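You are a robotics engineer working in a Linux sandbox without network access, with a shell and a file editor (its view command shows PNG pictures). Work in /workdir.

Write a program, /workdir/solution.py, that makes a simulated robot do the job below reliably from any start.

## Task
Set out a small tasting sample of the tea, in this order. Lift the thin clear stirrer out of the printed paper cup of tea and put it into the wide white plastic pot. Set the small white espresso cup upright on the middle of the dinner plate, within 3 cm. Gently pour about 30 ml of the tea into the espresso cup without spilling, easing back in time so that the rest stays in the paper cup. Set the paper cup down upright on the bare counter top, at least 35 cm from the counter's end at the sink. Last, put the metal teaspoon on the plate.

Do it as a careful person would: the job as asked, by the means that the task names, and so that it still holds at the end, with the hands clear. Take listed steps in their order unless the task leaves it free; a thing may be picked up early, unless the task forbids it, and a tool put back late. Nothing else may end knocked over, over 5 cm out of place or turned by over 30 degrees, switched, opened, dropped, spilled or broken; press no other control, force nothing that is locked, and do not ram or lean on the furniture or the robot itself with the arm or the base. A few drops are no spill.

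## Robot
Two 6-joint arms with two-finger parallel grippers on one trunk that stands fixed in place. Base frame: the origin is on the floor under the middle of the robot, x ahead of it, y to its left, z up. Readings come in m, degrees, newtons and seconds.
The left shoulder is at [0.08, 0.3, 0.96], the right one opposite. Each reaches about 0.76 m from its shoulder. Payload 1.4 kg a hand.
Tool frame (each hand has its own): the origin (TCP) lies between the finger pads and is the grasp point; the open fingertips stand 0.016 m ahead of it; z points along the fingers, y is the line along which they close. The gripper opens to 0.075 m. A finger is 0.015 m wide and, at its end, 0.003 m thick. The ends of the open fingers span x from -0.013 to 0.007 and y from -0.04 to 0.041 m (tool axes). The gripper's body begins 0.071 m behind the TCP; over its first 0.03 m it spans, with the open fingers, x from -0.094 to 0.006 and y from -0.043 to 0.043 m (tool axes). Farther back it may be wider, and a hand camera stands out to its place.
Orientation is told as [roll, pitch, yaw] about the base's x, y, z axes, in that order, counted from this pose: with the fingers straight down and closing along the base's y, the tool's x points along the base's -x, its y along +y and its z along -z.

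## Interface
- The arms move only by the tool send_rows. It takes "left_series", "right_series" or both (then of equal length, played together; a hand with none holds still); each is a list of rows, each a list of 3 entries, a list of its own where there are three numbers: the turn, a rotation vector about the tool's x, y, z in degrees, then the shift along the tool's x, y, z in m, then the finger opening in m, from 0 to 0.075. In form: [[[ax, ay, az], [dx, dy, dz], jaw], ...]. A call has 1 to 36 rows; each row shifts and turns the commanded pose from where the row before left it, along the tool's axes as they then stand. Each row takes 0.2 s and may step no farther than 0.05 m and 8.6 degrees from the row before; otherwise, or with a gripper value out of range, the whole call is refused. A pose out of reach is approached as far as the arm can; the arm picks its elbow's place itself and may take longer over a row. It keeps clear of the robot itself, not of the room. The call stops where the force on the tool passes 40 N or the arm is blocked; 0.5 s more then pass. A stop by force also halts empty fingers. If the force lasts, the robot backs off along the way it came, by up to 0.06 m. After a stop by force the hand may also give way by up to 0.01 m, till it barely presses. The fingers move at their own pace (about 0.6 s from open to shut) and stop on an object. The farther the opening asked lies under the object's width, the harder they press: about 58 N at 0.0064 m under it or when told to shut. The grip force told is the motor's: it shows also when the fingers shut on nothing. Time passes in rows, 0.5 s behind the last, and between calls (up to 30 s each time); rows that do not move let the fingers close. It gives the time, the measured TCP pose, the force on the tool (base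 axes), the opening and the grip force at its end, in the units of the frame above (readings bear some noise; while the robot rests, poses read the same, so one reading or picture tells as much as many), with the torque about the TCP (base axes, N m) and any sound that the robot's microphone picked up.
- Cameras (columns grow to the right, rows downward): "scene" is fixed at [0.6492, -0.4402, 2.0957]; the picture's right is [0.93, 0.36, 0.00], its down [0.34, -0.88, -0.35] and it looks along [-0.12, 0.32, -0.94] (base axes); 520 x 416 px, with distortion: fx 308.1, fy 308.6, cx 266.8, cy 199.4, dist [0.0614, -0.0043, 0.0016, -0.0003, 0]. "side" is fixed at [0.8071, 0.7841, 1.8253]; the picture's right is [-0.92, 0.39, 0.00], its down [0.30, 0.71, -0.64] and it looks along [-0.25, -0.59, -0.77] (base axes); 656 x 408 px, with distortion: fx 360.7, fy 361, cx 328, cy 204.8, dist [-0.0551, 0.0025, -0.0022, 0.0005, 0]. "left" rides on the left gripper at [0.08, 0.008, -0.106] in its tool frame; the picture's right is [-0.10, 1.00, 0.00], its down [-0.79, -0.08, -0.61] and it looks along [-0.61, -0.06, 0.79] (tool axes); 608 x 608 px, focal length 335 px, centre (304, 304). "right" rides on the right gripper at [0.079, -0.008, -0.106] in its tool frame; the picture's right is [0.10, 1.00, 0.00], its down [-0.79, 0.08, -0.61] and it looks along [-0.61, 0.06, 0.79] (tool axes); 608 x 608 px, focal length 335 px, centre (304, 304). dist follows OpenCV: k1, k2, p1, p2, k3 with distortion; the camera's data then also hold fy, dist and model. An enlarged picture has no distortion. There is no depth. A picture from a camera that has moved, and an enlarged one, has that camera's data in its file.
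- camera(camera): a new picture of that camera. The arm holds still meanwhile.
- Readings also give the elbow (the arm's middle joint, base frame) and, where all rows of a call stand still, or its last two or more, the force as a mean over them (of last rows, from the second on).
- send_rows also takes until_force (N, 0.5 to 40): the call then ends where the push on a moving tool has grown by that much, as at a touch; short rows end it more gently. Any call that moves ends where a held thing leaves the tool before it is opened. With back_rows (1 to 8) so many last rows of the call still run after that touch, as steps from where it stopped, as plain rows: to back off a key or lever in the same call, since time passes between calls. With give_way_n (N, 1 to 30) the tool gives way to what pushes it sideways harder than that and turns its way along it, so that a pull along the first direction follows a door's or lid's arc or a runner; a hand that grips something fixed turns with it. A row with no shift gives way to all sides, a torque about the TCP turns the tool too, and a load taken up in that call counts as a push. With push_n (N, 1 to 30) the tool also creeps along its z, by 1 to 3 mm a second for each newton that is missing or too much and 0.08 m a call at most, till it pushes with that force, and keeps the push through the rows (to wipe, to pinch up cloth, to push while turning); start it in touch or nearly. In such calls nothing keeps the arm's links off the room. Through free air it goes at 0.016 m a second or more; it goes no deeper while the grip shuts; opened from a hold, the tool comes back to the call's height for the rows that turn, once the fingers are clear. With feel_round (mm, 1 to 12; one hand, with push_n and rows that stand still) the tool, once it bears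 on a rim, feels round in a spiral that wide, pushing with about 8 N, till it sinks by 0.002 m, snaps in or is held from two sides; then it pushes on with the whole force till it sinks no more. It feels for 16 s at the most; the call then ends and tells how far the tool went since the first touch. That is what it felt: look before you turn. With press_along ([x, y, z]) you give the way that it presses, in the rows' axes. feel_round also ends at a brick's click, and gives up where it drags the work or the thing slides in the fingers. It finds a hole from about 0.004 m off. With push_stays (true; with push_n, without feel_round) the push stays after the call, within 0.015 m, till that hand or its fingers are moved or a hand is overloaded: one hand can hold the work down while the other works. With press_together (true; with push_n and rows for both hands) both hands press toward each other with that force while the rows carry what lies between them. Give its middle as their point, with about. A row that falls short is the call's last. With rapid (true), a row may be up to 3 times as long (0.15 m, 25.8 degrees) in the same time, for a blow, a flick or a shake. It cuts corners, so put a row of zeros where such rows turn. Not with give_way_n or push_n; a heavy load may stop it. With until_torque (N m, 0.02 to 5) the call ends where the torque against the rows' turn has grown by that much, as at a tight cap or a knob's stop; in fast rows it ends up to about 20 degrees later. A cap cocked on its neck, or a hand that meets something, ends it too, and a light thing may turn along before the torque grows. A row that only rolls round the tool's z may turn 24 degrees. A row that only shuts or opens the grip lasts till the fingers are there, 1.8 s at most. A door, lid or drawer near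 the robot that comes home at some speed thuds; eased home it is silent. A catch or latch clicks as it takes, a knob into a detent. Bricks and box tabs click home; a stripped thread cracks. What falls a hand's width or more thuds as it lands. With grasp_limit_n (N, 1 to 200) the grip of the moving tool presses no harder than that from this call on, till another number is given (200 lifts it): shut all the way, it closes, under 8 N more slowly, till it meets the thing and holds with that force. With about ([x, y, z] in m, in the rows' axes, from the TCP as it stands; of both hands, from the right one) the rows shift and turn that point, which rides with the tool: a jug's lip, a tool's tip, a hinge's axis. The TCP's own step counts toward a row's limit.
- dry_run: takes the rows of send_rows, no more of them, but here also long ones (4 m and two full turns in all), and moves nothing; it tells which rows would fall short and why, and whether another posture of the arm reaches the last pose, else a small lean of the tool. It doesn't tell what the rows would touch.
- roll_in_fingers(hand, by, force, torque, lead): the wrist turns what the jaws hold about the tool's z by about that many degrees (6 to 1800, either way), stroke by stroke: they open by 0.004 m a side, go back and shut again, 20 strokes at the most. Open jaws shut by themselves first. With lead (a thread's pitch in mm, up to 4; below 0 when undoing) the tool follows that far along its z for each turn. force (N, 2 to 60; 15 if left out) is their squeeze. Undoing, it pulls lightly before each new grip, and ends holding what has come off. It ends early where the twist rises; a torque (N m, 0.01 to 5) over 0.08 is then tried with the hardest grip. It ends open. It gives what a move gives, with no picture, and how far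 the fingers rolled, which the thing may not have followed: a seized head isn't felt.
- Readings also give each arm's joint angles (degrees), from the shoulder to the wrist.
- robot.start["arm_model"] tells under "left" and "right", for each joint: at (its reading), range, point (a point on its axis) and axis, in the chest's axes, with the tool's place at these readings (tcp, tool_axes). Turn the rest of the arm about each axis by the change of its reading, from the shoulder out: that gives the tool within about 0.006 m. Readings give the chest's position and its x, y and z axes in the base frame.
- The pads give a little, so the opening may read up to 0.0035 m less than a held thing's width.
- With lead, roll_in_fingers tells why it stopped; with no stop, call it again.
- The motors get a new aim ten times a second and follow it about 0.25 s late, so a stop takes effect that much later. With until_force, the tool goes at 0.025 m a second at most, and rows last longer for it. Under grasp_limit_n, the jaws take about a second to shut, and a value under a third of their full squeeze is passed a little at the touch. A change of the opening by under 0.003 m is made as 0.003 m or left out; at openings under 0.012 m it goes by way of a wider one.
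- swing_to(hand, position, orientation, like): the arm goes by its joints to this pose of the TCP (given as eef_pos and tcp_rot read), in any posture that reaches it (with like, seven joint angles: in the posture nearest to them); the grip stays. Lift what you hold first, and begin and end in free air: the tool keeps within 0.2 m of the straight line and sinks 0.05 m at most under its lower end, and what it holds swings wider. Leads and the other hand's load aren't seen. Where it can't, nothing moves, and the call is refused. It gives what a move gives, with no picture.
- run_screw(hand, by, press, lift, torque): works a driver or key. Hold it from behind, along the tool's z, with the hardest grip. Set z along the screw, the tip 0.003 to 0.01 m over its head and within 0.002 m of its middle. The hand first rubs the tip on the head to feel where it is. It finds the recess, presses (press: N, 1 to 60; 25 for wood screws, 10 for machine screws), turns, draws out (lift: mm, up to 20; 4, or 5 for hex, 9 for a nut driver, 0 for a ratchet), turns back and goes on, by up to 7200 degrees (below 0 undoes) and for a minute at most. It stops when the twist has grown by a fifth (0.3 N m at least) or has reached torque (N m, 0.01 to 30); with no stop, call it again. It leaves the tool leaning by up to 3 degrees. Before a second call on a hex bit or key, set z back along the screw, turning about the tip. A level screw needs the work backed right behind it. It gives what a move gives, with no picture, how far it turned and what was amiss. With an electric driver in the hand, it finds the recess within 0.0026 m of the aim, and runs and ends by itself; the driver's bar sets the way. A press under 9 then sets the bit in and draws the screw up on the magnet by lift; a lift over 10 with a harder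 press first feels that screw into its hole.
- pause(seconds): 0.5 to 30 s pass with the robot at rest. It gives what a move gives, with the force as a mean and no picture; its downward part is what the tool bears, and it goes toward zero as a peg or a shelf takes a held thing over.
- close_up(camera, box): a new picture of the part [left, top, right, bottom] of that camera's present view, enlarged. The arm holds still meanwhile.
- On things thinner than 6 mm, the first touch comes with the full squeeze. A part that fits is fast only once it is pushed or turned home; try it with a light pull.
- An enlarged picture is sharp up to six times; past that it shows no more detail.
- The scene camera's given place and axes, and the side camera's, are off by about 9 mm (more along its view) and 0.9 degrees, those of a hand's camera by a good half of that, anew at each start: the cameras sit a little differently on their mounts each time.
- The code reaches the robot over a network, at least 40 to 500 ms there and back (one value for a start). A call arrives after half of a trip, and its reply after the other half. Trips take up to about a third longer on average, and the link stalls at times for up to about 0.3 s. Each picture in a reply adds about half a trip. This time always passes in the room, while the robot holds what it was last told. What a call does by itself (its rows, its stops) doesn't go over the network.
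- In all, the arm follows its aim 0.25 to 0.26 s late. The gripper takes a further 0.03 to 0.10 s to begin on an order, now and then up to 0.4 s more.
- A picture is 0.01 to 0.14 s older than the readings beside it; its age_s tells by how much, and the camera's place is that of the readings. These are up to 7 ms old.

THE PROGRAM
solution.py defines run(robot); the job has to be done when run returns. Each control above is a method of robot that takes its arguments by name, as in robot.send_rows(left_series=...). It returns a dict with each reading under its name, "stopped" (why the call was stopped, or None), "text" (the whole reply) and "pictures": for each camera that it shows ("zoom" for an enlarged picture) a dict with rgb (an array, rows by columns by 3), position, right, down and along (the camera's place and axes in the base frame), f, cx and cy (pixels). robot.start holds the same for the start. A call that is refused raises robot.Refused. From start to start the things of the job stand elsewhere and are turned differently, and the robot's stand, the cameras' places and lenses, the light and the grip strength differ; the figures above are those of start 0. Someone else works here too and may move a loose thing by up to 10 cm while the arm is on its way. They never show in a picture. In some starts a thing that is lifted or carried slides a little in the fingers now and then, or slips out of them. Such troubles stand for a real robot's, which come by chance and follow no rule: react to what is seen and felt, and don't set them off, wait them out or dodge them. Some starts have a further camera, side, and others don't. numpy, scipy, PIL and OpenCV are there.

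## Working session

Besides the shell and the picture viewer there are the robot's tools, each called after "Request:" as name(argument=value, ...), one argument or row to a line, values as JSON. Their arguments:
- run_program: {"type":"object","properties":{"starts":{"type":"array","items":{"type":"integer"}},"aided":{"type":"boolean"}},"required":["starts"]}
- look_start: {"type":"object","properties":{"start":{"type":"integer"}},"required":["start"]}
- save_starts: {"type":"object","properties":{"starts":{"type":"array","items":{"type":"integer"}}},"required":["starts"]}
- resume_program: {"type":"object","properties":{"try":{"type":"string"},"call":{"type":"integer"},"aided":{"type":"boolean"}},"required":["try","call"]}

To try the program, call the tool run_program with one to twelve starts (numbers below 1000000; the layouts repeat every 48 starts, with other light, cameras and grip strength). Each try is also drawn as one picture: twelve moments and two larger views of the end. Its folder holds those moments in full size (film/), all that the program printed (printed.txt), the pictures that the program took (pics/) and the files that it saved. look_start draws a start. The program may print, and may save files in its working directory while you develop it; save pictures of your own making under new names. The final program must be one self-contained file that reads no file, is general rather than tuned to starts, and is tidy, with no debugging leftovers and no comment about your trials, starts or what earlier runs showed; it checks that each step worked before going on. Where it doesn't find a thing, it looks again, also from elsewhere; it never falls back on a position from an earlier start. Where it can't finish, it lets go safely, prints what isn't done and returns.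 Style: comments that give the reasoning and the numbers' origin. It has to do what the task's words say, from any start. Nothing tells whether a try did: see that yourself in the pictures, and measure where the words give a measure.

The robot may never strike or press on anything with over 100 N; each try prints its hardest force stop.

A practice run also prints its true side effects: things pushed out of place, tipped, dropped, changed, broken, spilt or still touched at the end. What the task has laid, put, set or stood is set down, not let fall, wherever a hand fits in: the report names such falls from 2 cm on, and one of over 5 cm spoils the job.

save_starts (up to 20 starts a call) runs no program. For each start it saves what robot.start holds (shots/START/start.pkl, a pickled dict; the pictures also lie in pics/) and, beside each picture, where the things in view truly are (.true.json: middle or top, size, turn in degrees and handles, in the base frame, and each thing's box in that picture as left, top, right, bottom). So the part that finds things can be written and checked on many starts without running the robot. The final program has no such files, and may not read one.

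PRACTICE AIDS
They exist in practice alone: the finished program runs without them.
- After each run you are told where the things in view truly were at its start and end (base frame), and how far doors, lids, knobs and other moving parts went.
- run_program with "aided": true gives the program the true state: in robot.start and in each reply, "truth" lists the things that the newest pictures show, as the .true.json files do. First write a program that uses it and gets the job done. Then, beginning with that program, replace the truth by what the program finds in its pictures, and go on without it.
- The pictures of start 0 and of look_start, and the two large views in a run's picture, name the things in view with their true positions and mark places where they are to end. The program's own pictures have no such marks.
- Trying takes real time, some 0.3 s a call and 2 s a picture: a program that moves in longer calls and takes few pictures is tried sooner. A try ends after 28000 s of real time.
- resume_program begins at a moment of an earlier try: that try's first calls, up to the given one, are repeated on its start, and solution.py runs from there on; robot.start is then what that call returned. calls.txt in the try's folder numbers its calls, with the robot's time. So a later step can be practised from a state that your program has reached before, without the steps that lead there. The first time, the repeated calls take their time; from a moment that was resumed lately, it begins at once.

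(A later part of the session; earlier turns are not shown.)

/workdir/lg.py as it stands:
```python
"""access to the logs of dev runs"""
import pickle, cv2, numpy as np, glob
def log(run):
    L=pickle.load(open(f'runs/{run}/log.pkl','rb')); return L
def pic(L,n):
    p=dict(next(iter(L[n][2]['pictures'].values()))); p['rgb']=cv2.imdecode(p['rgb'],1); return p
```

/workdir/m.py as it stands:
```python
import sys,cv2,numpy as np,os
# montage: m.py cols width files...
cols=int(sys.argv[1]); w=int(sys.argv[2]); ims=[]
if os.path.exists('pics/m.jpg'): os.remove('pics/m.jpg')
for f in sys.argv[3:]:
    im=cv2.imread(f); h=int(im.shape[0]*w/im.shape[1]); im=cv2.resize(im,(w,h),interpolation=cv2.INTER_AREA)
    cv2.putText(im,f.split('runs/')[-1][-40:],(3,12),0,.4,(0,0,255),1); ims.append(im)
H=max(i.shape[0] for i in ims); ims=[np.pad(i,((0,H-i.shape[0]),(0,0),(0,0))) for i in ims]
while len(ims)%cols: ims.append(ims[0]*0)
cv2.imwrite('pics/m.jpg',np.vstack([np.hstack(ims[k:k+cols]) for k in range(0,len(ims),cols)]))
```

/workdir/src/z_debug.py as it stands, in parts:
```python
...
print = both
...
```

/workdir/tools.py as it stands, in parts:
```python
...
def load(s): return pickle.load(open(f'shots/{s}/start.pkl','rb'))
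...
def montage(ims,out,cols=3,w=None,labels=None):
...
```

View /workdir/pics/m.jpg

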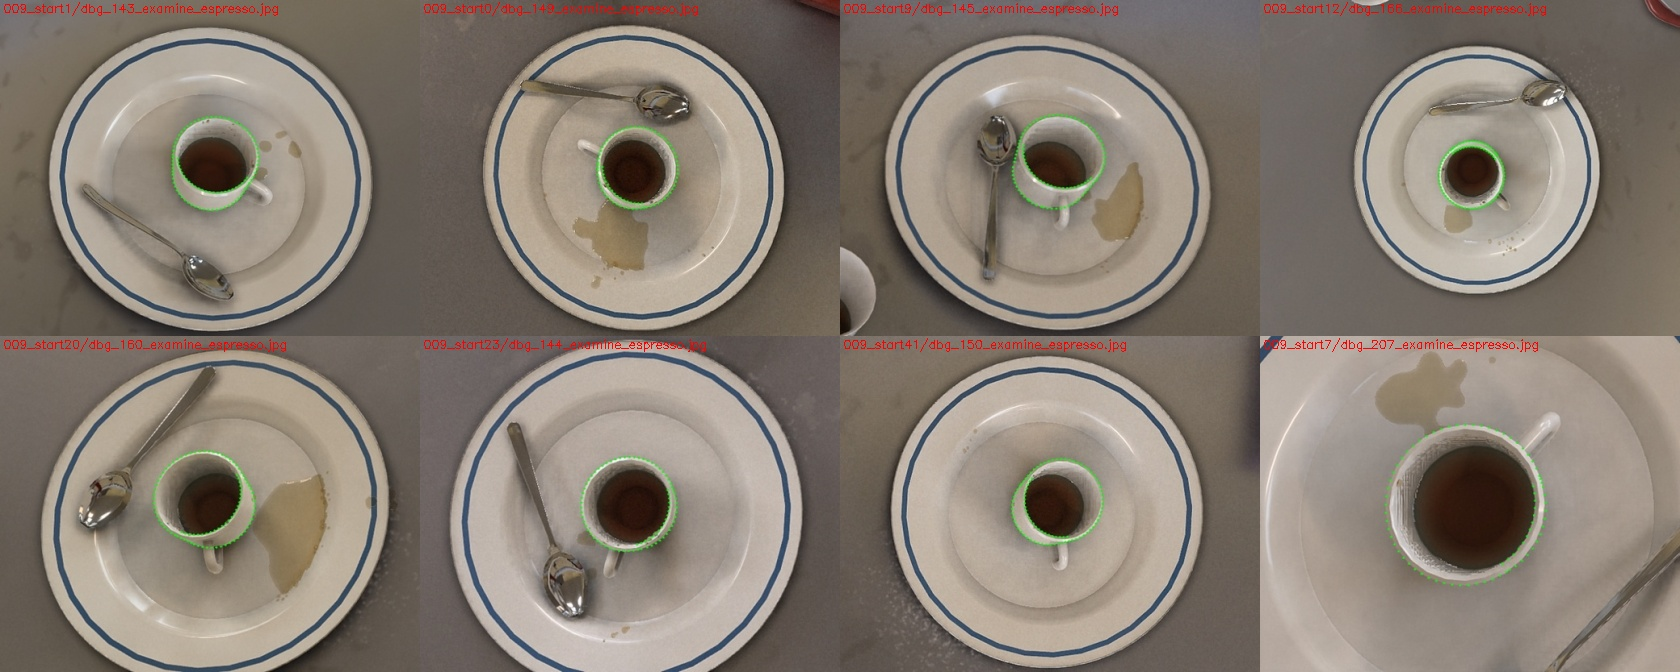

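```bash
cd /workdir && for s in 1 41 23 0 9 20 7 12; do echo "== $s"; awk '/^  pour/{p=1} p{print} /map tea/{if(p)exit}' runs/009_start$s/trace.txt | grep -v "grip\|examine" | cut -c1-150; python - <<E
import pickle
print('side' in pickle.load(open('shots/$s/start.pkl','rb'))['pictures'])
E
done
```

```text
== 1
  pour [69.18 57.84 65.98 82.5  60.    0.56]
86 t=139.4 r 13 [ 0.6353 -0.3457  0.9411] [6.9, -59.1, 13.9] F [-6.3, 0.4, -1.2] w 0.0574 13.5 
  87 sight dinner plate 0.78 offset [-21.   -1.2  -1.4] twist [-0.2  0.4 -3.2]
88 t=145.1 r 21 [ 0.6404 -0.3065  0.9427] [-43.8, -22.7, 51.5] F [-2.0, -1.0, 0.2] w 0.0574 13.1 
  89 sight dinner plate 0.84 offset [-20.9   1.3  -1. ] twist [-0.   0.4 -3.3]
90 t=147.1 r 3 [ 0.6434 -0.3037  0.9416] [-44.2, -22.4, 51.7] F [-7.2, -0.8, -1.6] w 0.0574 13.6 
91 t=151.7 r 19 [ 0.6468 -0.3037  0.9488] [-49.8, -16.5, 54.0] F [0.2, -1.1, 0.9] w 0.0574 12.9 
  92 sight dinner plate 0.81 offset [-21.2   1.5  -0.8] twist [-0.   0.5 -3.4]
  tilt [58.84 59.   64.81]
93 t=156.0 r 14 [ 0.6431 -0.3018  0.9458] [-51.5, -10.8, 54.2] F [-6.2, -2.8, -1.0] w 0.0574 13.0 
  94 sight dinner plate 0.84 offset [-20.8   1.5  -0.7] twist [-0.1  0.5 -3.4]
  tilt [64.48 64.56 44.15]
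95 t=158.7 r 6 [ 0.6446 -0.3     0.9478] [-52.7, -9.6, 53.9] F [-8.2, -2.0, -1.4] w 0.0574 13.3 
  96 sight dinner plate 0.85 offset [-20.7   2.   -0.5] twist [-0.2  0.6 -3.5]
  tilt [65.98 66.11 38.76]
98 t=165.4 r 12 [ 0.6421 -0.304   0.9329] [-42.6, -24.3, 51.2] F [6.8, 1.1, -0.3] w 0.0574 12.4 
99 t=169.4 r 16 [ 0.6364 -0.3408  0.9354] [6.0, -57.9, 15.3] F [5.9, -1.5, -1.0] w 0.0574 12.8 
100 t=172.0 r 8 [ 0.619  -0.4392  0.9461] [6.2, -57.3, 5.3] F [2.1, -0.8, 2.1] w 0.0574 12.4 
  map tea 38.8 sample 42.9 handle -156.0 front/end 0.290 -0.697 real 617
True
== 41
  pour [ 69.18  57.84  65.98 277.5  -75.     1.5 ]
89 t=124.9 r 24 [ 0.7349 -0.1743  0.9438] [-0.9, -67.9, -6.5] F [-15.5, -4.2, -2.2] w 0.0579 12.8 
  90 sight dinner plate 0.89 offset [-19.1  -9.1 -13.6] twist [ 0.4  3.8 -1.3]
91 t=130.1 r 21 [ 0.7401 -0.2099  0.934 ] [60.4, -29.6, -58.4] F [-0.3, 0.2, -0.2] w 0.058 12.9 
  92 sight dinner plate 0.79 offset [-20.2  -5.4 -16.2] twist [ 0.9  4.1 -1.4]
93 t=131.7 r 3 [ 0.7442 -0.2124  0.9455] [63.0, -30.0, -59.9] F [7.3, -0.1, -0.5] w 0.058 12.8 
94 t=135.9 r 18 [ 0.7437 -0.215   0.9411] [66.0, -22.7, -61.3] F [4.4, -1.0, -0.9] w 0.058 13.1 
  95 sight dinner plate 0.84 offset [-18.9  -4.4 -17. ] twist [ 1.3  4.2 -1.4]
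  tilt [58.84 58.56 66.49]
96 t=139.8 r 15 [ 0.7428 -0.2178  0.9438] [68.1, -16.7, -61.7] F [9.9, 0.2, 0.5] w 0.0579 13.3 
  97 sight dinner plate 0.86 offset [-18.3  -4.3 -17.5] twist [ 1.6  4.3 -1.4]
  tilt [64.48 64.8  43.32]
98 t=142.2 r 7 [ 0.7438 -0.2173  0.9568] [69.7, -16.1, -61.5] F [-6.2, 1.0, -1.8] w 0.0579 12.8 
  99 sight dinner plate 0.76 offset [-17.   -4.2 -16.9] twist [ 2.1  4.7 -0.9]
  tilt [65.98 66.19 38.47]
101 t=148.2 r 12 [ 0.7428 -0.2117  0.9374] [62.2, -32.4, -57.4] F [-1.1, 0.2, -2.3] w 0.0578 12.2 
102 t=152.0 r 16 [ 0.735  -0.1773  0.9444] [5.4, -67.7, -10.6] F [6.3, 1.9, 0.7] w 0.0579 12.7 
103 t=154.9 r 10 [ 0.569  -0.1128  0.942 ] [3.5, -66.0, 1.3] F [8.6, 1.8, -1.6] w 0.0579 12.1 
  map tea 38.5 sample 36.0 handle -174.0 front/end 0.293 -0.700 real 575
True
== 23
  pour [72.73 56.88 64.97 97.5  75.    1.67]
88 t=127.5 r 14 [ 0.7206 -0.2586  0.9413] [6.4, -60.5, 13.2] F [-15.8, -0.7, -2.8] w 0.0576 14.1 
  89 sight dinner plate 0.86 offset [-22.3 -21.9  -6. ] twist [-0.9  1.5 -4.2]
90 t=132.8 r 20 [ 0.7178 -0.2204  0.939 ] [-55.9, -31.4, 63.0] F [10.9, 2.7, 1.1] w 0.0576 14.4 
  91 sight dinner plate 0.89 offset [-25.1 -20.3  -4.7] twist [-0.7  1.3 -4.1]
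92 t=134.6 r 3 [ 0.7208 -0.2177  0.9419] [-56.7, -31.3, 63.1] F [-14.2, -3.7, -1.9] w 0.0576 14.5 
93 t=139.1 r 19 [ 0.7209 -0.218   0.9431] [-61.1, -24.1, 65.0] F [-11.6, -4.2, -1.2] w 0.0576 14.4 
  94 sight dinner plate 0.84 offset [-27.2 -19.8  -3.1] twist [-0.6  1.3 -4.2]
  tilt [57.88 57.87 69.08]
95 t=143.0 r 14 [ 0.7206 -0.217   0.9434] [-64.7, -19.5, 66.5] F [6.7, 1.9, 0.4] w 0.0576 13.8 
  96 sight dinner plate 0.88 offset [-25.3 -20.   -5.1] twist [-0.5  1.2 -4. ]
  tilt [63.47 63.38 48.4 ]
97 t=145.4 r 6 [ 0.7208 -0.2159  0.9378] [-65.5, -17.8, 66.6] F [5.5, 1.1, 0.5] w 0.0576 14.0 
  98 sight dinner plate 0.85 offset [-23.9 -20.9  -5.9] twist [-0.8  1.2 -3.7]
  tilt [64.97 64.87 43.07]
100 t=151.7 r 12 [ 0.7194 -0.2194  0.9333] [-55.0, -32.4, 62.2] F [14.5, 3.8, -0.2] w 0.0576 13.5 
101 t=155.6 r 16 [ 0.7212 -0.2526  0.9337] [4.0, -59.5, 16.7] F [6.0, 0.9, 0.3] w 0.0576 13.6 
102 t=159.1 r 13 [ 0.6545 -0.3611  0.9433] [4.4, -59.4, 6.7] F [-11.0, 1.6, -1.9] w 0.0576 13.8 
  map tea 43.1 sample 39.4 handle -38.0 front/end 0.280 -0.620 real 602
True
== 0
  pour [66.12 58.65 66.89 90.   65.    0.82]
88 t=149.9 r 14 [ 0.7256 -0.3354  0.9425] [2.3, -60.0, 22.2] F [8.1, -1.3, 0.5] w 0.0572 11.7 
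  89 sight dinner plate 0.9 offset [13.1  5.1 -4.6] twist [ 0.3  1.4 -0.4]
90 t=156.7 r 22 [ 0.7258 -0.3015  0.9355] [-49.1, -21.7, 60.9] F [5.4, -0.1, 0.4] w 0.0572 10.9 
  91 sight dinner plate 0.88 offset [10.6  6.  -4.4] twist [-0.3  1.5 -0.3]
92 t=159.0 r 3 [ 0.7261 -0.3019  0.9312] [-50.8, -20.6, 61.8] F [5.4, 0.2, -0.2] w 0.0572 10.2 
93 t=160.5 r 3 [ 0.726  -0.3025  0.9332] [-51.3, -20.4, 61.6] F [4.7, 0.1, -1.7] w 0.0572 11.2 
94 t=165.0 r 18 [ 0.7289 -0.3005  0.9448] [-55.8, -14.8, 63.7] F [8.4, 0.9, -0.7] w 0.0572 10.8 
  95 sight dinner plate 0.87 offset [10.5  6.5 -5.9] twist [-0.1  1.7 -0.7]
  tilt [59.65 59.51 62.88]
96 t=169.8 r 15 [ 0.7266 -0.2998  0.9524] [-58.4, -9.1, 63.8] F [-4.1, -1.3, -0.6] w 0.0572 10.5 
  97 sight dinner plate 0.92 offset [10.5  6.9 -5.1] twist [ 0.   1.8 -0.8]
  tilt [65.39 65.93 39.36]
98 t=172.5 r 5 [ 0.7278 -0.299   0.9528] [-59.2, -9.0, 63.8] F [-7.3, -1.1, -1.0] w 0.0572 10.8 
  99 sight dinner plate 0.89 offset [10.6  6.9 -4.7] twist [ 0.1  1.9 -0.9]
  tilt [66.89 66.48 37.48]
100 t=175.2 r 5 [ 0.7276 -0.2982  0.9503] [-59.1, -8.2, 63.9] F [-1.6, -1.2, 1.4] w 0.0572 10.5 
  101 sight dinner plate 0.92 offset [10.3  7.1 -4.6] twist [ 0.1  1.9 -1.1]
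  tilt [66.89 67.33 34.62]
103 t=182.2 r 12 [ 0.7281 -0.302   0.9296] [-49.5, -23.9, 61.1] F [7.2, 0.6, -0.1] w 0.0571 9.9 
104 t=186.3 r 16 [ 0.7262 -0.3319  0.9394] [-2.7, -60.4, 27.0] F [-11.2, 3.2, -1.9] w 0.0572 10.6 
105 t=189.1 r 9 [ 0.6135 -0.4241  0.9381] [-0.7, -59.0, 15.1] F [6.4, -2.0, -0.6] w 0.0572 10.7 
  map tea 34.6 sample 37.1 handle 174.0 front/end 0.328 -0.697 real 708
True
== 9
  pour [70.06 57.6  65.73 75.   55.    0.52]
87 t=135.0 r 12 [ 0.6008 -0.2998  0.9431] [2.4, -58.3, 18.0] F [-2.0, -0.5, 1.1] w 0.0574 12.3 
  88 sight dinner plate 0.86 offset [ -3.2 -23.5   7.3] twist [ 1.9 -1.5 -0.1]
89 t=140.4 r 20 [ 0.6114 -0.263   0.9407] [-39.6, -19.6, 48.2] F [-5.3, -2.5, -1.2] w 0.0574 12.5 
  90 sight dinner plate 0.94 offset [ -0.4 -19.2   5.3] twist [ 1.7 -0.9  0.1]
91 t=142.4 r 3 [ 0.6143 -0.2595  0.9383] [-40.6, -18.8, 49.0] F [3.8, 1.1, 1.0] w 0.0574 12.6 
92 t=143.9 r 3 [ 0.6119 -0.2611  0.9366] [-40.4, -18.4, 48.9] F [6.2, 0.6, -0.6] w 0.0574 12.8 
93 t=148.3 r 18 [ 0.6143 -0.26    0.9561] [-45.6, -13.4, 50.4] F [-7.1, -3.1, -2.6] w 0.0574 12.6 
  94 sight dinner plate 0.9 offset [ -1.1 -18.6   5.1] twist [ 1.7 -0.6  0.2]
  tilt [58.6  57.8  69.34]
95 t=153.2 r 17 [ 0.6127 -0.2608  0.9471] [-46.7, -7.1, 50.7] F [-6.0, -3.0, -1.1] w 0.0574 12.9 
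  96 sight dinner plate 0.87 offset [ -0.9 -18.2   4.3] twist [ 1.7 -0.3  0.2]
  tilt [64.23 63.9  46.52]
97 t=156.9 r 6 [ 0.6151 -0.256   0.9495] [-48.1, -5.6, 51.0] F [-6.2, -2.6, -1.4] w 0.0574 12.7 
  98 sight dinner plate 0.87 offset [ -1.  -17.8   4. ] twist [ 1.7 -0.2  0.2]
  tilt [65.73 65.94 39.32]
100 t=163.7 r 12 [ 0.6115 -0.261   0.9318] [-39.3, -20.9, 49.1] F [6.9, 1.4, -1.3] w 0.0574 12.3 
101 t=167.7 r 16 [ 0.6014 -0.2964  0.9323] [1.1, -58.9, 19.8] F [6.0, 1.6, -0.8] w 0.0574 12.5 
102 t=170.2 r 8 [ 0.5924 -0.39    0.9441] [0.9, -58.7, 10.0] F [3.0, -1.0, 0.9] w 0.0574 12.0 
  map tea 39.3 sample 30.7 handle -176.0 front/end 0.318 -0.670 real 618
True
== 20
  pour [ 71.84  57.12  65.22 285.   -65.     0.92]
101 t=157.3 r 21 [ 0.657  -0.0893  0.9398] [4.4, -58.2, -13.9] F [-15.5, -8.7, -2.5] w 0.0573 11.8 
  102 sight dinner plate 0.87 offset [-20.3  -7.2   2.7] twist [ 0.9 -1.1 -2.3]
103 t=163.1 r 21 [ 0.665  -0.12    0.9335] [48.5, -19.5, -44.4] F [-5.6, -0.2, -1.6] w 0.0573 10.6 
  104 sight dinner plate 0.9 offset [-18.9  -8.8  -0.8] twist [ 0.7 -1.4 -2.4]
105 t=165.1 r 3 [ 0.6669 -0.1209  0.93  ] [50.2, -18.5, -46.1] F [6.1, 1.9, -2.5] w 0.0573 11.7 
106 t=166.6 r 3 [ 0.6673 -0.1212  0.9355] [50.5, -18.5, -46.4] F [9.1, 1.9, -1.6] w 0.0573 11.1 
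107 t=171.0 r 18 [ 0.6689 -0.1202  0.9491] [54.9, -12.7, -47.9] F [-1.7, 0.0, -2.0] w 0.0573 11.6 
  108 sight dinner plate 0.92 offset [-19.2  -8.7  -2.1] twist [ 0.3 -1.5 -2.4]
  tilt [58.12 57.62 70.  ]
109 t=175.6 r 16 [ 0.6698 -0.1228  0.9614] [58.2, -7.8, -48.1] F [-3.3, 0.5, -0.5] w 0.0573 11.8 
  110 sight dinner plate 0.95 offset [-18.7  -8.6  -2.1] twist [ 0.2 -1.5 -2.5]
  tilt [63.72 63.34 48.55]
111 t=178.8 r 9 [ 0.6677 -0.1222  0.9457] [57.7, -5.0, -47.4] F [-2.1, 0.1, -0.2] w 0.0573 11.5 
  112 sight dinner plate 0.97 offset [-18.6  -8.8  -2.7] twist [ 0.2 -1.5 -2.4]
  tilt [65.22 65.67 40.28]
114 t=185.3 r 12 [ 0.6668 -0.1222  0.9302] [47.5, -20.3, -45.3] F [-5.5, -0.8, -3.3] w 0.0573 11.2 
115 t=189.3 r 16 [ 0.6579 -0.0878  0.9429] [7.4, -56.4, -17.6] F [-1.7, -1.4, 0.4] w 0.0573 11.3 
116 t=191.8 r 8 [ 0.5409 -0.0265  0.9403] [5.3, -54.9, -5.7] F [6.7, 4.2, 0.9] w 0.0573 11.4 
  map tea 40.3 sample 26.3 handle 28.0 front/end 0.293 -0.607 real 736
True
== 7
  pour [72.28 57.   65.09 82.5  55.    0.51]
101 t=134.9 r 11 [ 0.6262 -0.2694  0.9386] [3.5, -62.4, 22.1] F [-2.1, -0.7, 0.2] w 0.058 12.9 
  102 sight dinner plate 0.94 offset [ 16.2 -18.2 -10.9] twist [-0.9  2.7 -1.1]
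103 t=141.2 r 21 [ 0.6324 -0.2314  0.939 ] [-43.1, -22.5, 58.2] F [-5.6, -2.7, -1.6] w 0.058 13.5 
  104 sight dinner plate 0.91 offset [ 12.4 -18.3  -9.3] twist [-1.3  3.  -1.3]
105 t=143.6 r 3 [ 0.6336 -0.2296  0.9413] [-43.7, -22.7, 58.5] F [-8.6, -3.1, -2.7] w 0.058 13.8 
106 t=148.1 r 19 [ 0.6377 -0.2286  0.9447] [-48.2, -16.2, 60.7] F [-5.3, -2.7, -2.7] w 0.058 13.5 
  107 sight dinner plate 0.9 offset [ 12.1 -18.5  -9.1] twist [-1.3  3.2 -1.5]
  tilt [58.   57.93 68.85]
108 t=153.1 r 15 [ 0.6361 -0.226   0.9473] [-49.9, -10.7, 60.4] F [0.5, -0.3, 0.5] w 0.058 13.4 
  109 sight dinner plate 0.86 offset [ 11.8 -18.2  -8.1] twist [-1.3  3.3 -1.7]
  tilt [63.59 63.86 46.68]
110 t=155.9 r 5 [ 0.6349 -0.2265  0.9476] [-50.3, -9.8, 60.3] F [-1.0, -1.2, 0.2] w 0.058 13.8 
  111 sight dinner plate 0.9 offset [ 11.8 -17.8  -7.8] twist [-1.3  3.5 -1.8]
  tilt [65.09 64.93 42.85]
113 t=163.0 r 11 [ 0.6331 -0.2287  0.9316] [-41.7, -25.0, 57.6] F [10.5, 4.1, -0.5] w 0.058 13.7 
114 t=166.8 r 16 [ 0.6286 -0.2645  0.9318] [1.7, -62.1, 23.6] F [5.9, -0.1, -1.1] w 0.058 13.4 
115 t=169.1 r 8 [ 0.6248 -0.3624  0.9412] [2.1, -61.5, 13.4] F [1.9, 0.0, 1.4] w 0.058 13.1 
  map tea 42.8 sample 33.0 handle -156.0 front/end 0.325 -0.617 real 650
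True
== 12
  pour [69.62 57.72 65.86 90.   55.    0.53]
88 t=119.5 r 14 [ 0.6475 -0.2659  0.9415] [4.0, -58.0, 30.6] F [0.0, -0.7, 0.5] w 0.0574 12.2 
  89 sight dinner plate 0.97 offset [11.4 -9.6  1.2] twist [ 1.3  0.1 -2.3]
90 t=124.7 r 20 [ 0.6483 -0.2299  0.9393] [-39.5, -19.8, 61.6] F [2.0, 0.6, -0.7] w 0.0574 11.6 
  91 sight dinner plate 0.88 offset [ 8.4 -7.6  3.2] twist [ 1.3  0.1 -2.4]
92 t=126.2 r 3 [ 0.6507 -0.227   0.9423] [-40.1, -19.9, 61.8] F [-6.6, -2.1, -1.8] w 0.0574 12.6 
93 t=130.6 r 19 [ 0.6527 -0.2287  0.9453] [-43.8, -12.8, 62.8] F [-0.6, 1.1, -0.4] w 0.0574 12.2 
  94 sight dinner plate 0.87 offset [ 8.  -7.3  3.4] twist [ 1.4  0.1 -2.5]
  tilt [58.72 58.55 66.51]
95 t=134.4 r 14 [ 0.6526 -0.2254  0.9466] [-46.8, -7.9, 63.2] F [0.9, 0.1, -0.2] w 0.0574 11.9 
  96 sight dinner plate 0.82 offset [ 7.7 -7.   3.6] twist [ 1.4  0.1 -2.5]
  tilt [64.36 64.47 44.5 ]
97 t=136.5 r 6 [ 0.6508 -0.2241  0.9485] [-47.3, -6.6, 63.2] F [-4.8, -3.1, -0.8] w 0.0574 11.9 
  98 sight dinner plate 0.8 offset [ 7.6 -6.7  3.8] twist [ 1.4  0.1 -2.5]
  tilt [65.86 65.78 39.89]
100 t=142.6 r 12 [ 0.6493 -0.228   0.9297] [-37.1, -21.3, 60.7] F [5.7, 1.8, 0.8] w 0.0574 11.7 
101 t=146.4 r 16 [ 0.65   -0.2623  0.9367] [5.5, -57.3, 29.9] F [2.9, -0.5, -0.6] w 0.0574 11.7 
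102 t=148.8 r 8 [ 0.6268 -0.3613  0.9396] [6.7, -56.1, 18.7] F [2.4, 0.8, 1.0] w 0.0574 11.5 
  map tea 39.9 sample 34.8 handle -24.0 front/end 0.320 -0.610 real 570
True
```

```bash
cd /workdir && ls runs/009_start20/film runs/009_start20/pics | head -80; cat src/p3.py | head -100; cat src/probe_base.py
```

```text
runs/009_start20/film:
00_0s.png
01_13s.png
02_22s.png
03_44s.png
04_68s.png
05_87s.png
06_98s.png
07_124s.png
08_152s.png
09_195s.png
10_228s.png
11_261s.png

runs/009_start20/pics:
000_left.json
000_left.png
000_right.json
000_right.png
000_scene.json
000_scene.png
000_side.json
000_side.png
006_scene.json
006_scene.png
007_zoom.json
007_zoom.png
008_zoom.json
008_zoom.png
009_scene.json
009_scene.png
010_zoom.json
010_zoom.png
011_scene.json
011_scene.png
012_zoom.json
012_zoom.png
013_scene.json
013_scene.png
014_zoom.json
014_zoom.png
015_zoom.json
015_zoom.png
016_scene.json
016_scene.png
017_zoom.json
017_zoom.png
018_zoom.json
018_zoom.png
019_zoom.json
019_zoom.png
020_zoom.json
020_zoom.png
021_zoom.json
021_zoom.png
022_zoom.json
022_zoom.png
024_scene.json
024_scene.png
026_right.json
026_right.png
029_right.json
029_right.png
032_right.json
032_right.png
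034_right.json
034_right.png
041_right.json
041_right.png
052_zoom.json
052_zoom.png
053_zoom.json
053_zoom.png
054_zoom.json
054_zoom.png
056_zoom.json
056_zoom.png
057_zoom.json
057_zoom.png
058_scene.json
import pickle,time
class Cell:
    def __init__(s,robot):
        s.robot=robot; s.readings=robot.start; s.log=[]; s.n=0; s.t0=time.time()
    def call(s,name,**kw):
        r=getattr(s.robot,name)(**kw)
        if 'left_eef_pos' in r: s.readings=r
        s.log.append((name,kw,r,s.readings,s.tag))
        if name=='send_rows':
            h='right' if 'right_series' in kw else 'left'
            print(len(s.log)-1,'%.0f t=%.1f'%(time.time()-s.t0,r['time_s']),s.tag,len(kw[h+'_series']),r[h+'_eef_pos'],r[h+'_tcp_rot'],'F',r[h+'_contact_force'],'w',r[h+'_gripper_width'],r[h+'_gripper_force'],[l for l in r['text'].split('\n') if not l.startswith(('left_','right_','chest','time')) and 'joints allow' not in l])
        return r
    def note(s,kind,arm,view,outline,thing,share,T):
        im=view.rgb[:,:,::-1].copy()
        for u in view.project(outline[0]): cv2.circle(im,(int(u[0]*16),int(u[1]*16)),12,(0,255,0),-1,cv2.LINE_AA,4)
        cv2.imwrite('dbg_%03d_%s.jpg'%(len(s.log)-1,kind),im)
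        if kind=='sight': r=arm.reading(); print('  sight',thing.name,round(share,2),'offset',((T[:3,3]-r[:3,3])*1000).round(1),'twist',np.degrees(rotvec_of(r[:3,:3].T@T[:3,:3])).round(1))
        else: print('  grip',thing.name,round(share,2),(T[:3,3]*1000).round(1),np.degrees(rotvec_of(T[:3,:3])).round(1))
    def zoom(s,X,k=6,cam='scene'):
        v=View(s.robot.start['pictures'][cam]); u=v.project(np.array(X)); h=v.size/k/2; u=np.clip(u,h,v.size-h)
        return s.call('close_up',camera=cam,box=[int(x) for x in np.r_[u-h,u+h]])
def run(robot):
    c=Cell(robot)
    try: main(c,robot)
    finally: pickle.dump(c.log,open('log.pkl','wb'))
def main(c,robot):
    T=TRUTH[str(np.round(robot.start['pictures']['scene']['position'],3).tolist())]
    cup=Vessel('paper cup',[(.0234,0),(.0348,.0884)],.0008); pot=Vessel('deli pot',[(.036,0),(.0452,.0615)],.0025)
    esp=EspressoCup('espresso cup',[(.0176,0),(.0278,.0204),(.0308,.0556)],.0034); plate=Plate()
    for t in (cup,pot,esp,plate): t.pose=rigid(about(2,np.array(T[t.name][2])),T[t.name][:2]+[.85])
    esp.pose=shifted(esp.pose,-.01*esp.pose[:3,0]); ALL=[cup,pot,esp,plate]
    a=Arm(c,'right'); c.tag='look'
    def P(p,az,pitch): return rigid(pointing(np.array(float(az)),pitch),p)
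    def go(T,**k): a.slide(T,speed=.18,spin=35)
    c.zoom(cup.place+.04*UP)
    go(P([.25,-.58,1.02],-50,70)); go(P([.42,-.40,1.10],-15,55)); v=a.picture(); print(a.mount.round(4)); a.sight(v,plate,ALL,.03,3); a.sight(v,cup,ALL)
    # stirrer
    c.tag='stirrer'
    ax=heading(np.array(-38.))*np.sin(np.radians(28))+UP*np.cos(np.radians(28)); mid=cup.place+[.009,-.007,.057]; foot=mid-.0575*ax
    G=P(foot+.112*ax-.004*heading(np.array(-38.)),-38,35); a.jaw=.03
    pre=shifted(G,-.05*heading(np.array(-38.))+.03*UP); go(pre); a.sight(a.picture(),cup,ALL); a.slide(G); a.sight(a.picture(),cup,ALL); a.settle(G)
    a.set_jaw(0,grasp_limit_n=15); a.picture()
    st=rigid(about(2,np.array(-38.))@about(1,np.array(28.)),foot); grip=np.linalg.inv(a.pose)@st
    a.slide(shifted(a.pose,.1*UP-.01*heading(np.array(-38.)))); a.picture(); c.zoom(cup.place+.06*UP)
    az=a.azimuth_of(pot.place); d=heading(az-80)
    Rs=about(2,az-80)@about(1,np.array(30.))@about(2,np.array(80.)); goal=rigid(Rs,pot.place-.016*d+.008*UP)@np.linalg.inv(grip)
    print('slack',a.solve(goal),a.solve(shifted(goal,.075*UP)))
    go(shifted(goal,.085*UP-.02*heading(az))); a.sight(a.picture(),pot,ALL); a.slide(shifted(goal,.03*UP)); a.slide(goal); a.settle(goal,.003); a.picture(); c.zoom(pot.place+.04*UP)
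    a.set_jaw(.03); a.slide(shifted(a.pose,.07*UP-.04*heading(az))); 
    go(P([.5,-.4,1.06],-15,40)); c.zoom(pot.place+.04*UP)
    # espresso
    c.tag='espresso'; a.jaw=.075
    az=50; G=P(esp.place+.04*UP-.004*heading(np.array(az*1.)),az,38); pre=shifted(G,-.06*heading(np.array(az*1.))+.02*UP)
    print('slack',a.solve(G),a.solve(pre))
    go(shifted(pre,.1*UP)); go(pre); a.sight(a.picture(),esp,ALL); a.settle(pre); a.slide(G); a.sight(a.picture(),esp,ALL); a.settle(G)
    a.set_jaw(0,grasp_limit_n=20); a.load=esp; a.grip=np.linalg.inv(a.pose)@esp.pose; a.check_grip(a.picture())
    a.slide(shifted(a.pose,.06*UP)); a.check_grip(a.picture())
    rest=[cup,pot,plate]
    az=a.azimuth_of(plate.place); yaw=bearing(np.linalg.inv(a.grip)[:3,2])
    goal=rigid(about(2,az-yaw),plate.place+.005*UP)@np.linalg.inv(a.grip)
    go(shifted(goal,.05*UP-.05*heading(az))); v=a.picture(); a.check_grip(v); a.sight(v,plate,rest)
    goal=rigid(about(2,az-yaw),plate.place+.005*UP)@np.linalg.inv(a.grip)
    a.slide(shifted(goal,.015*UP)); a.settle(shifted(goal,.015*UP),.003); a.sight(a.picture(),plate,rest)
    for k in range(7):
        a.slide(shifted(a.pose,-.004*UP),keep_lag=True); print('  base z',(a.pose@a.grip)[2,3].round(4),'lag',(a.reading()-a.command)[2,3].round(4))
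    esp.pose=a.pose@a.grip; print(esp.pose.round(4)); esp.pose=rigid(place=[*esp.place[:2],.855])
    a.set_jaw(.075); a.load=None
    a.slide(shifted(a.pose,-.06*heading(az)+.03*UP)); v=a.picture(); a.sight(v,plate,rest); a.sight(v,esp,[]); a.sight(v,plate,rest)
    go(P([.45,-.36,1.05],-15,40)); c.zoom(plate.place+.04*UP)
    # paper cup
    c.tag='paper'
    az=a.azimuth_of(cup.place); G=P(cup.place+.052*UP-.008*heading(az),az,30); pre=shifted(G,-.065*heading(az)+.01*UP)
    go(shifted(pre,.06*UP)); go(pre); a.sight(a.picture(),cup,ALL); a.settle(pre); a.slide(G); a.sight(a.picture(),cup,ALL); a.settle(G)
    a.set_jaw(0,grasp_limit_n=8); a.load=cup; a.grip=np.linalg.inv(a.pose)@cup.pose; a.check_grip(a.picture()); c.zoom(cup.place+.06*UP); c.zoom(cup.place+.06*UP,6,'side')
    a.slide(shifted(a.pose,.09*UP)); a.check_grip(a.picture())
    rest=[pot,plate,esp]; az=a.azimuth_of(plate.place); yaw=bearing(np.linalg.inv(a.grip)[:3,2])
    def pour(tilt,high=.015):
        d=az+100; lipaz=yaw+80; lip=.0348*heading(lipaz)+.0884*UP
        R=about(2,d)@about(1,np.array(float(tilt)))@about(2,-lipaz)
        return rigid(R,esp.place+(.0556+high)*UP-.010*heading(d)-R@lip)@np.linalg.inv(a.grip)
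    print('slack',[a.solve(pour(t))[1].round() for t in (0,30,45,60,70)])
    c.tag='pour'
    a.slide(pour(0,.10),speed=.12); a.slide(pour(35,.045),spin=15); v=a.picture(); a.check_grip(v); a.sight(v,plate,rest); a.sight(v,esp,rest)
    for t in (42,46,50,54,58,62,66):
        g=pour(t,np.interp(t,[42,55],[.028,.015])); a.slide(g,spin=6,keep_lag=True); print('  tilt',t,tilt_of(a.pose@a.grip).round(1))
        v=a.picture(); a.check_grip(v); a.sight(v,esp,rest); print('  tilt seen',tilt_of(a.pose@a.grip).round(1)); c.zoom(plate.place+.06*UP)
        if t in (58,62): c.zoom(plate.place+.06*UP,6,'side')
    a.slide(pour(40,.035),spin=15); c.zoom(plate.place+.06*UP); a.slide(pour(0,.10),spin=20)
    c.tag='down'
    az=0.; goal=rigid(about(2,az-yaw),[.5,-.3,.85])@np.linalg.inv(a.grip)
    a.slide(shifted(goal,.07*UP),speed=.12); a.check_grip(a.picture()); goal=rigid(about(2,az-yaw),[.5,-.3,.85])@np.linalg.inv(a.grip)
    a.slide(shifted(goal,.01*UP))
    for k in range(5):
        a.slide(shifted(a.pose,-.004*UP),keep_lag=True); print('  base z',(a.pose@a.grip)[2,3].round(4),'lag',(a.reading()-a.command)[2,3].round(4))
    a.set_jaw(.075); a.load=None; a.slide(shifted(a.pose,[-.07,0,.02])); go(P([.33,-.42,1.08],-15,50))
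    c.zoom([.5,-.3,.9]); c.zoom(plate.place+.04*UP)
import numpy as np, pickle, time, cv2
from scipy.spatial.transform import Rotation as Rot
R0=np.diag([-1.,1,-1])
def rot(ax,a): return Rot.from_euler(ax,a,degrees=True).as_matrix()
def pose(r,h): return np.array(r[h+'_eef_pos']), Rot.from_euler('xyz',r[h+'_tcp_rot'],degrees=True).as_matrix()@R0
def project(p,X):
    X=np.atleast_2d(X)-p['position']; x=X@p['right']; y=X@p['down']; z=X@p['along']; x=x/z;y=y/z
    if 'dist' in p:
        k1,k2,p1,p2,k3=p['dist']; r2=x*x+y*y; k=1+k1*r2+k2*r2**2+k3*r2**3
        x,y=x*k+2*p1*x*y+p2*(r2+2*x*x), y*k+p1*(r2+2*y*y)+2*p2*x*y
    return np.c_[p['f']*x+p['cx'],p.get('fy',p['f'])*y+p['cy']]
def aim(az,dn,roll=0): return rot('z',az)@rot('y',dn-90)@R0@rot('z',roll)
def hz(az): return np.array([np.cos(np.radians(az)),np.sin(np.radians(az)),0])
UP=np.array([0,0,1.])
def ik(h,p,R):
    s=1 if h=='right' else -1
    W=p-R@[.044,0,.1663]-[.06,-.3*s,.96]
    az=np.degrees(np.arctan2(W[1],W[0])); M=rot('z',-az)@R
    z=M[:,2]; a=np.degrees(np.arcsin(z[1])); b=np.degrees(np.arctan2(-z[0],-z[2]))
    N=(rot('y',b)@rot('x',a)@R0).T@M; c=np.degrees(np.arctan2(N[1,0],N[0,0]))
    P=b+180; r=np.hypot(W[0],W[1])-.02-.074*np.sin(np.radians(P)); zz=W[2]-.074*np.cos(np.radians(P))
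    d=np.hypot(r,zz); L1,L2=.2639,.2522
    e=np.degrees(np.arccos(np.clip((d*d-L1*L1-L2*L2)/(2*L1*L2),-1,1)))
    q2=np.degrees(np.arctan2(r,zz)-np.arctan2(L2*np.sin(np.radians(e)),L1+L2*np.cos(np.radians(e)))); q3=e+13.78
    q=np.array([s*az,q2,q3,P-q2-q3,90-s*a,s*c])
    ok=d<L1+L2-.002 and np.all(q>[-148,-88,2,-88,2,-118]) and np.all(q<[173,118,175,88,178,118])
    return q,ok
class Bot:
    def __init__(s,robot):
        s.r=robot; s.last=robot.start; s.log=[('start',robot.start,robot.start)]; s.jaw={'left':.075,'right':.075}; s.t0=time.time()
    def rec(s,tag,r):
        if 'left_eef_pos' in r: s.last=r
        s.log.append((tag,r,s.last)); return r
    def path(s,h,poses,jaw=None,tag='go',**kw):
        if jaw is not None: s.jaw[h]=jaw
        cp,cR=pose(s.last,h); rows=[]
        for p,R in poses:
            rows.append([np.degrees(Rot.from_matrix(cR.T@R).as_rotvec()).tolist(),(cR.T@(p-cp)).tolist(),s.jaw[h]]); cp,cR=p,R
        for k in range(0,len(rows),36):
            r=s.rec(tag,s.r.send_rows(**{h+'_series':rows[k:k+36]},**kw))
            if r['stopped']: break
        mp,mR=pose(r,h)
        print('%5.1f t=%5.1f'%(time.time()-s.t0,r['time_s']),tag,h,'at',mp,'err',((mp-p)*1000).round(1),np.degrees(Rot.from_matrix(mR@R.T).as_rotvec()).round(1),'F',r[h+'_contact_force'],'w',r[h+'_gripper_width'],r[h+'_gripper_force'],r['stopped'] or '',[l for l in r['text'].split('\n') if not l.startswith(('left_','right_','chest','time'))])
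        return r
    def go(s,h,p,R,jaw=None,v=.035,w=6,tag='go',**kw):
        cp,cR=pose(s.last,h); p=np.array(p,float)
        if not ik(h,p,R)[1]: print('IK says no',ik(h,p,R)[0].round())
        rv=Rot.from_matrix(cR.T@R).as_rotvec()
        n=int(1.3*max(np.linalg.norm(p-cp)/v,np.degrees(np.linalg.norm(rv))/w))+1
        t=np.arange(1,n+1)/n; t=t-.3*np.sin(2*np.pi*t)/(2*np.pi)
        return s.path(h,[(cp+(p-cp)*u,cR@Rot.from_rotvec(rv*u).as_matrix()) for u in t],jaw,tag,**kw)
    def grip(s,h,jaw,n=1,**kw):
        return s.path(h,[pose(s.last,h)]*n,jaw,'grip',**kw)
    def cam(s,c,tag='cam'): return s.rec(tag,s.r.camera(camera=c))['pictures'][c]
    def zoom(s,c,p,X,k,tag='zoom'):
        H,W=p['rgb'].shape[:2]; u=project(p,X)[0]; w,h=W/k/2,H/k/2
        u=np.clip(u,[w,h],[W-w,H-h])
        return s.rec(tag,s.r.close_up(camera=c,box=[int(u[0]-w),int(u[1]-h),int(u[0]+w),int(u[1]+h)]))['pictures']['zoom']
    def save(s): pickle.dump(s.log,open('log.pkl','wb'))
def azof(h,c): return np.degrees(np.arctan2(c[1]-(-.3 if h=='right' else .3),c[0]-.06))
```

```bash
cd /workdir && ls runs/007_start1/pics | grep png | tr '\n' ' '; python - <<'E'
import pickle
for r in ('007_start1','007_start49'):
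    L=pickle.load(open(f'runs/{r}/log.pkl','rb'))
    print(r,[(i,e[1].get('camera')) for i,e in enumerate(L) if e[0]=='close_up' and e[4] in('pour','down')])
E
```

```text
000_left.png 000_right.png 000_scene.png 000_side.png 001_zoom.png 005_right.png 007_right.png 010_right.png 014_right.png 016_right.png 017_zoom.png 020_right.png 025_right.png 026_zoom.png 031_zoom.png 035_right.png 038_right.png 042_right.png 045_right.png 047_right.png 051_right.png 063_right.png 066_zoom.png 069_right.png 073_right.png 077_right.png 078_zoom.png 079_zoom.png 081_right.png 085_right.png 088_right.png 089_zoom.png 091_right.png 092_zoom.png 095_right.png 096_zoom.png 098_right.png 099_zoom.png 102_right.png 103_zoom.png 104_zoom.png 106_right.png 107_zoom.png 108_zoom.png 111_right.png 112_zoom.png 114_zoom.png 118_right.png 130_zoom.png 131_zoom.png 007_start1 [(71, 'scene'), (74, 'scene'), (77, 'scene'), (80, 'scene'), (83, 'scene'), (84, 'side'), (87, 'scene'), (88, 'side'), (91, 'scene'), (93, 'scene'), (106, 'scene'), (107, 'scene')]
007_start49 [(74, 'scene'), (77, 'scene'), (80, 'scene'), (83, 'scene'), (86, 'scene'), (87, 'side'), (90, 'scene'), (91, 'side'), (94, 'scene'), (96, 'scene'), (109, 'scene'), (110, 'scene')]
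```

```bash
cd /workdir && P=runs/007_start1/pics; python m.py 3 560 $P/099_zoom.png $P/103_zoom.png $P/104_zoom.png $P/107_zoom.png $P/108_zoom.png $P/112_zoom.png $P/114_zoom.png $P/131_zoom.png $P/111_right.png
```

```text
(no output)
```

View /workdir/pics/m.jpg

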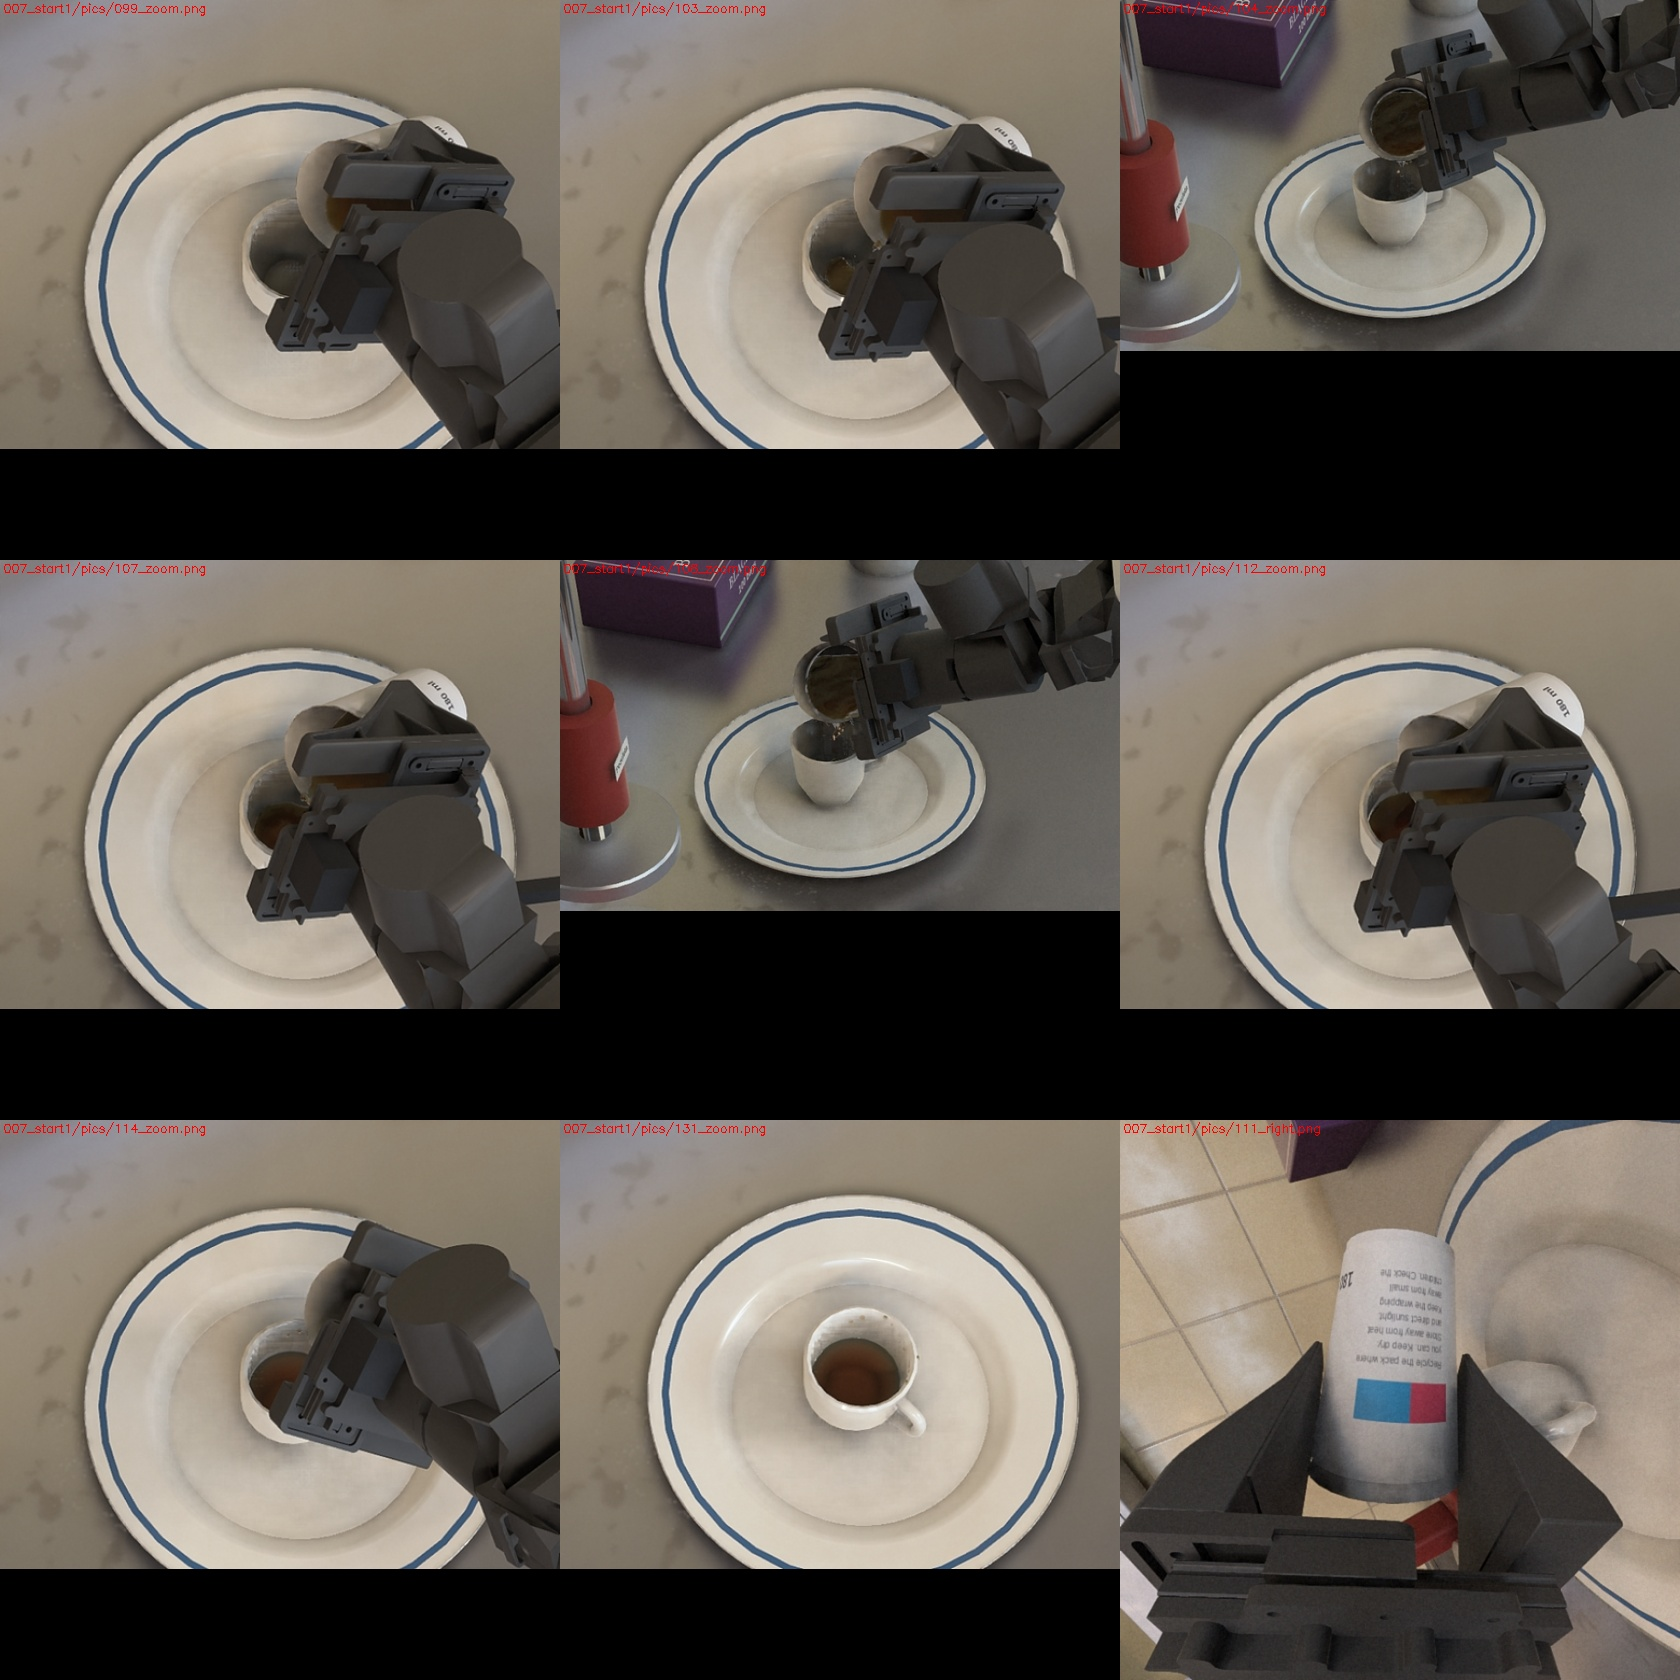

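```bash
cd /workdir && python - <<'E'
from lg import *
from tools import montage
ims=[];lab=[]
for r,ns in (('009_start20',(104,108,110,112)),('009_start0',(95,97,99,101)),('009_start9',(90,94,96,98))):
    L=log(r)
    for n in ns: ims.append(pic(L,n)['rgb'][:,:,::-1]); lab.append(f'{r} {n}')
montage(ims,'pics/m.jpg',4,440,lab)
E
```

```text
(no output)
```

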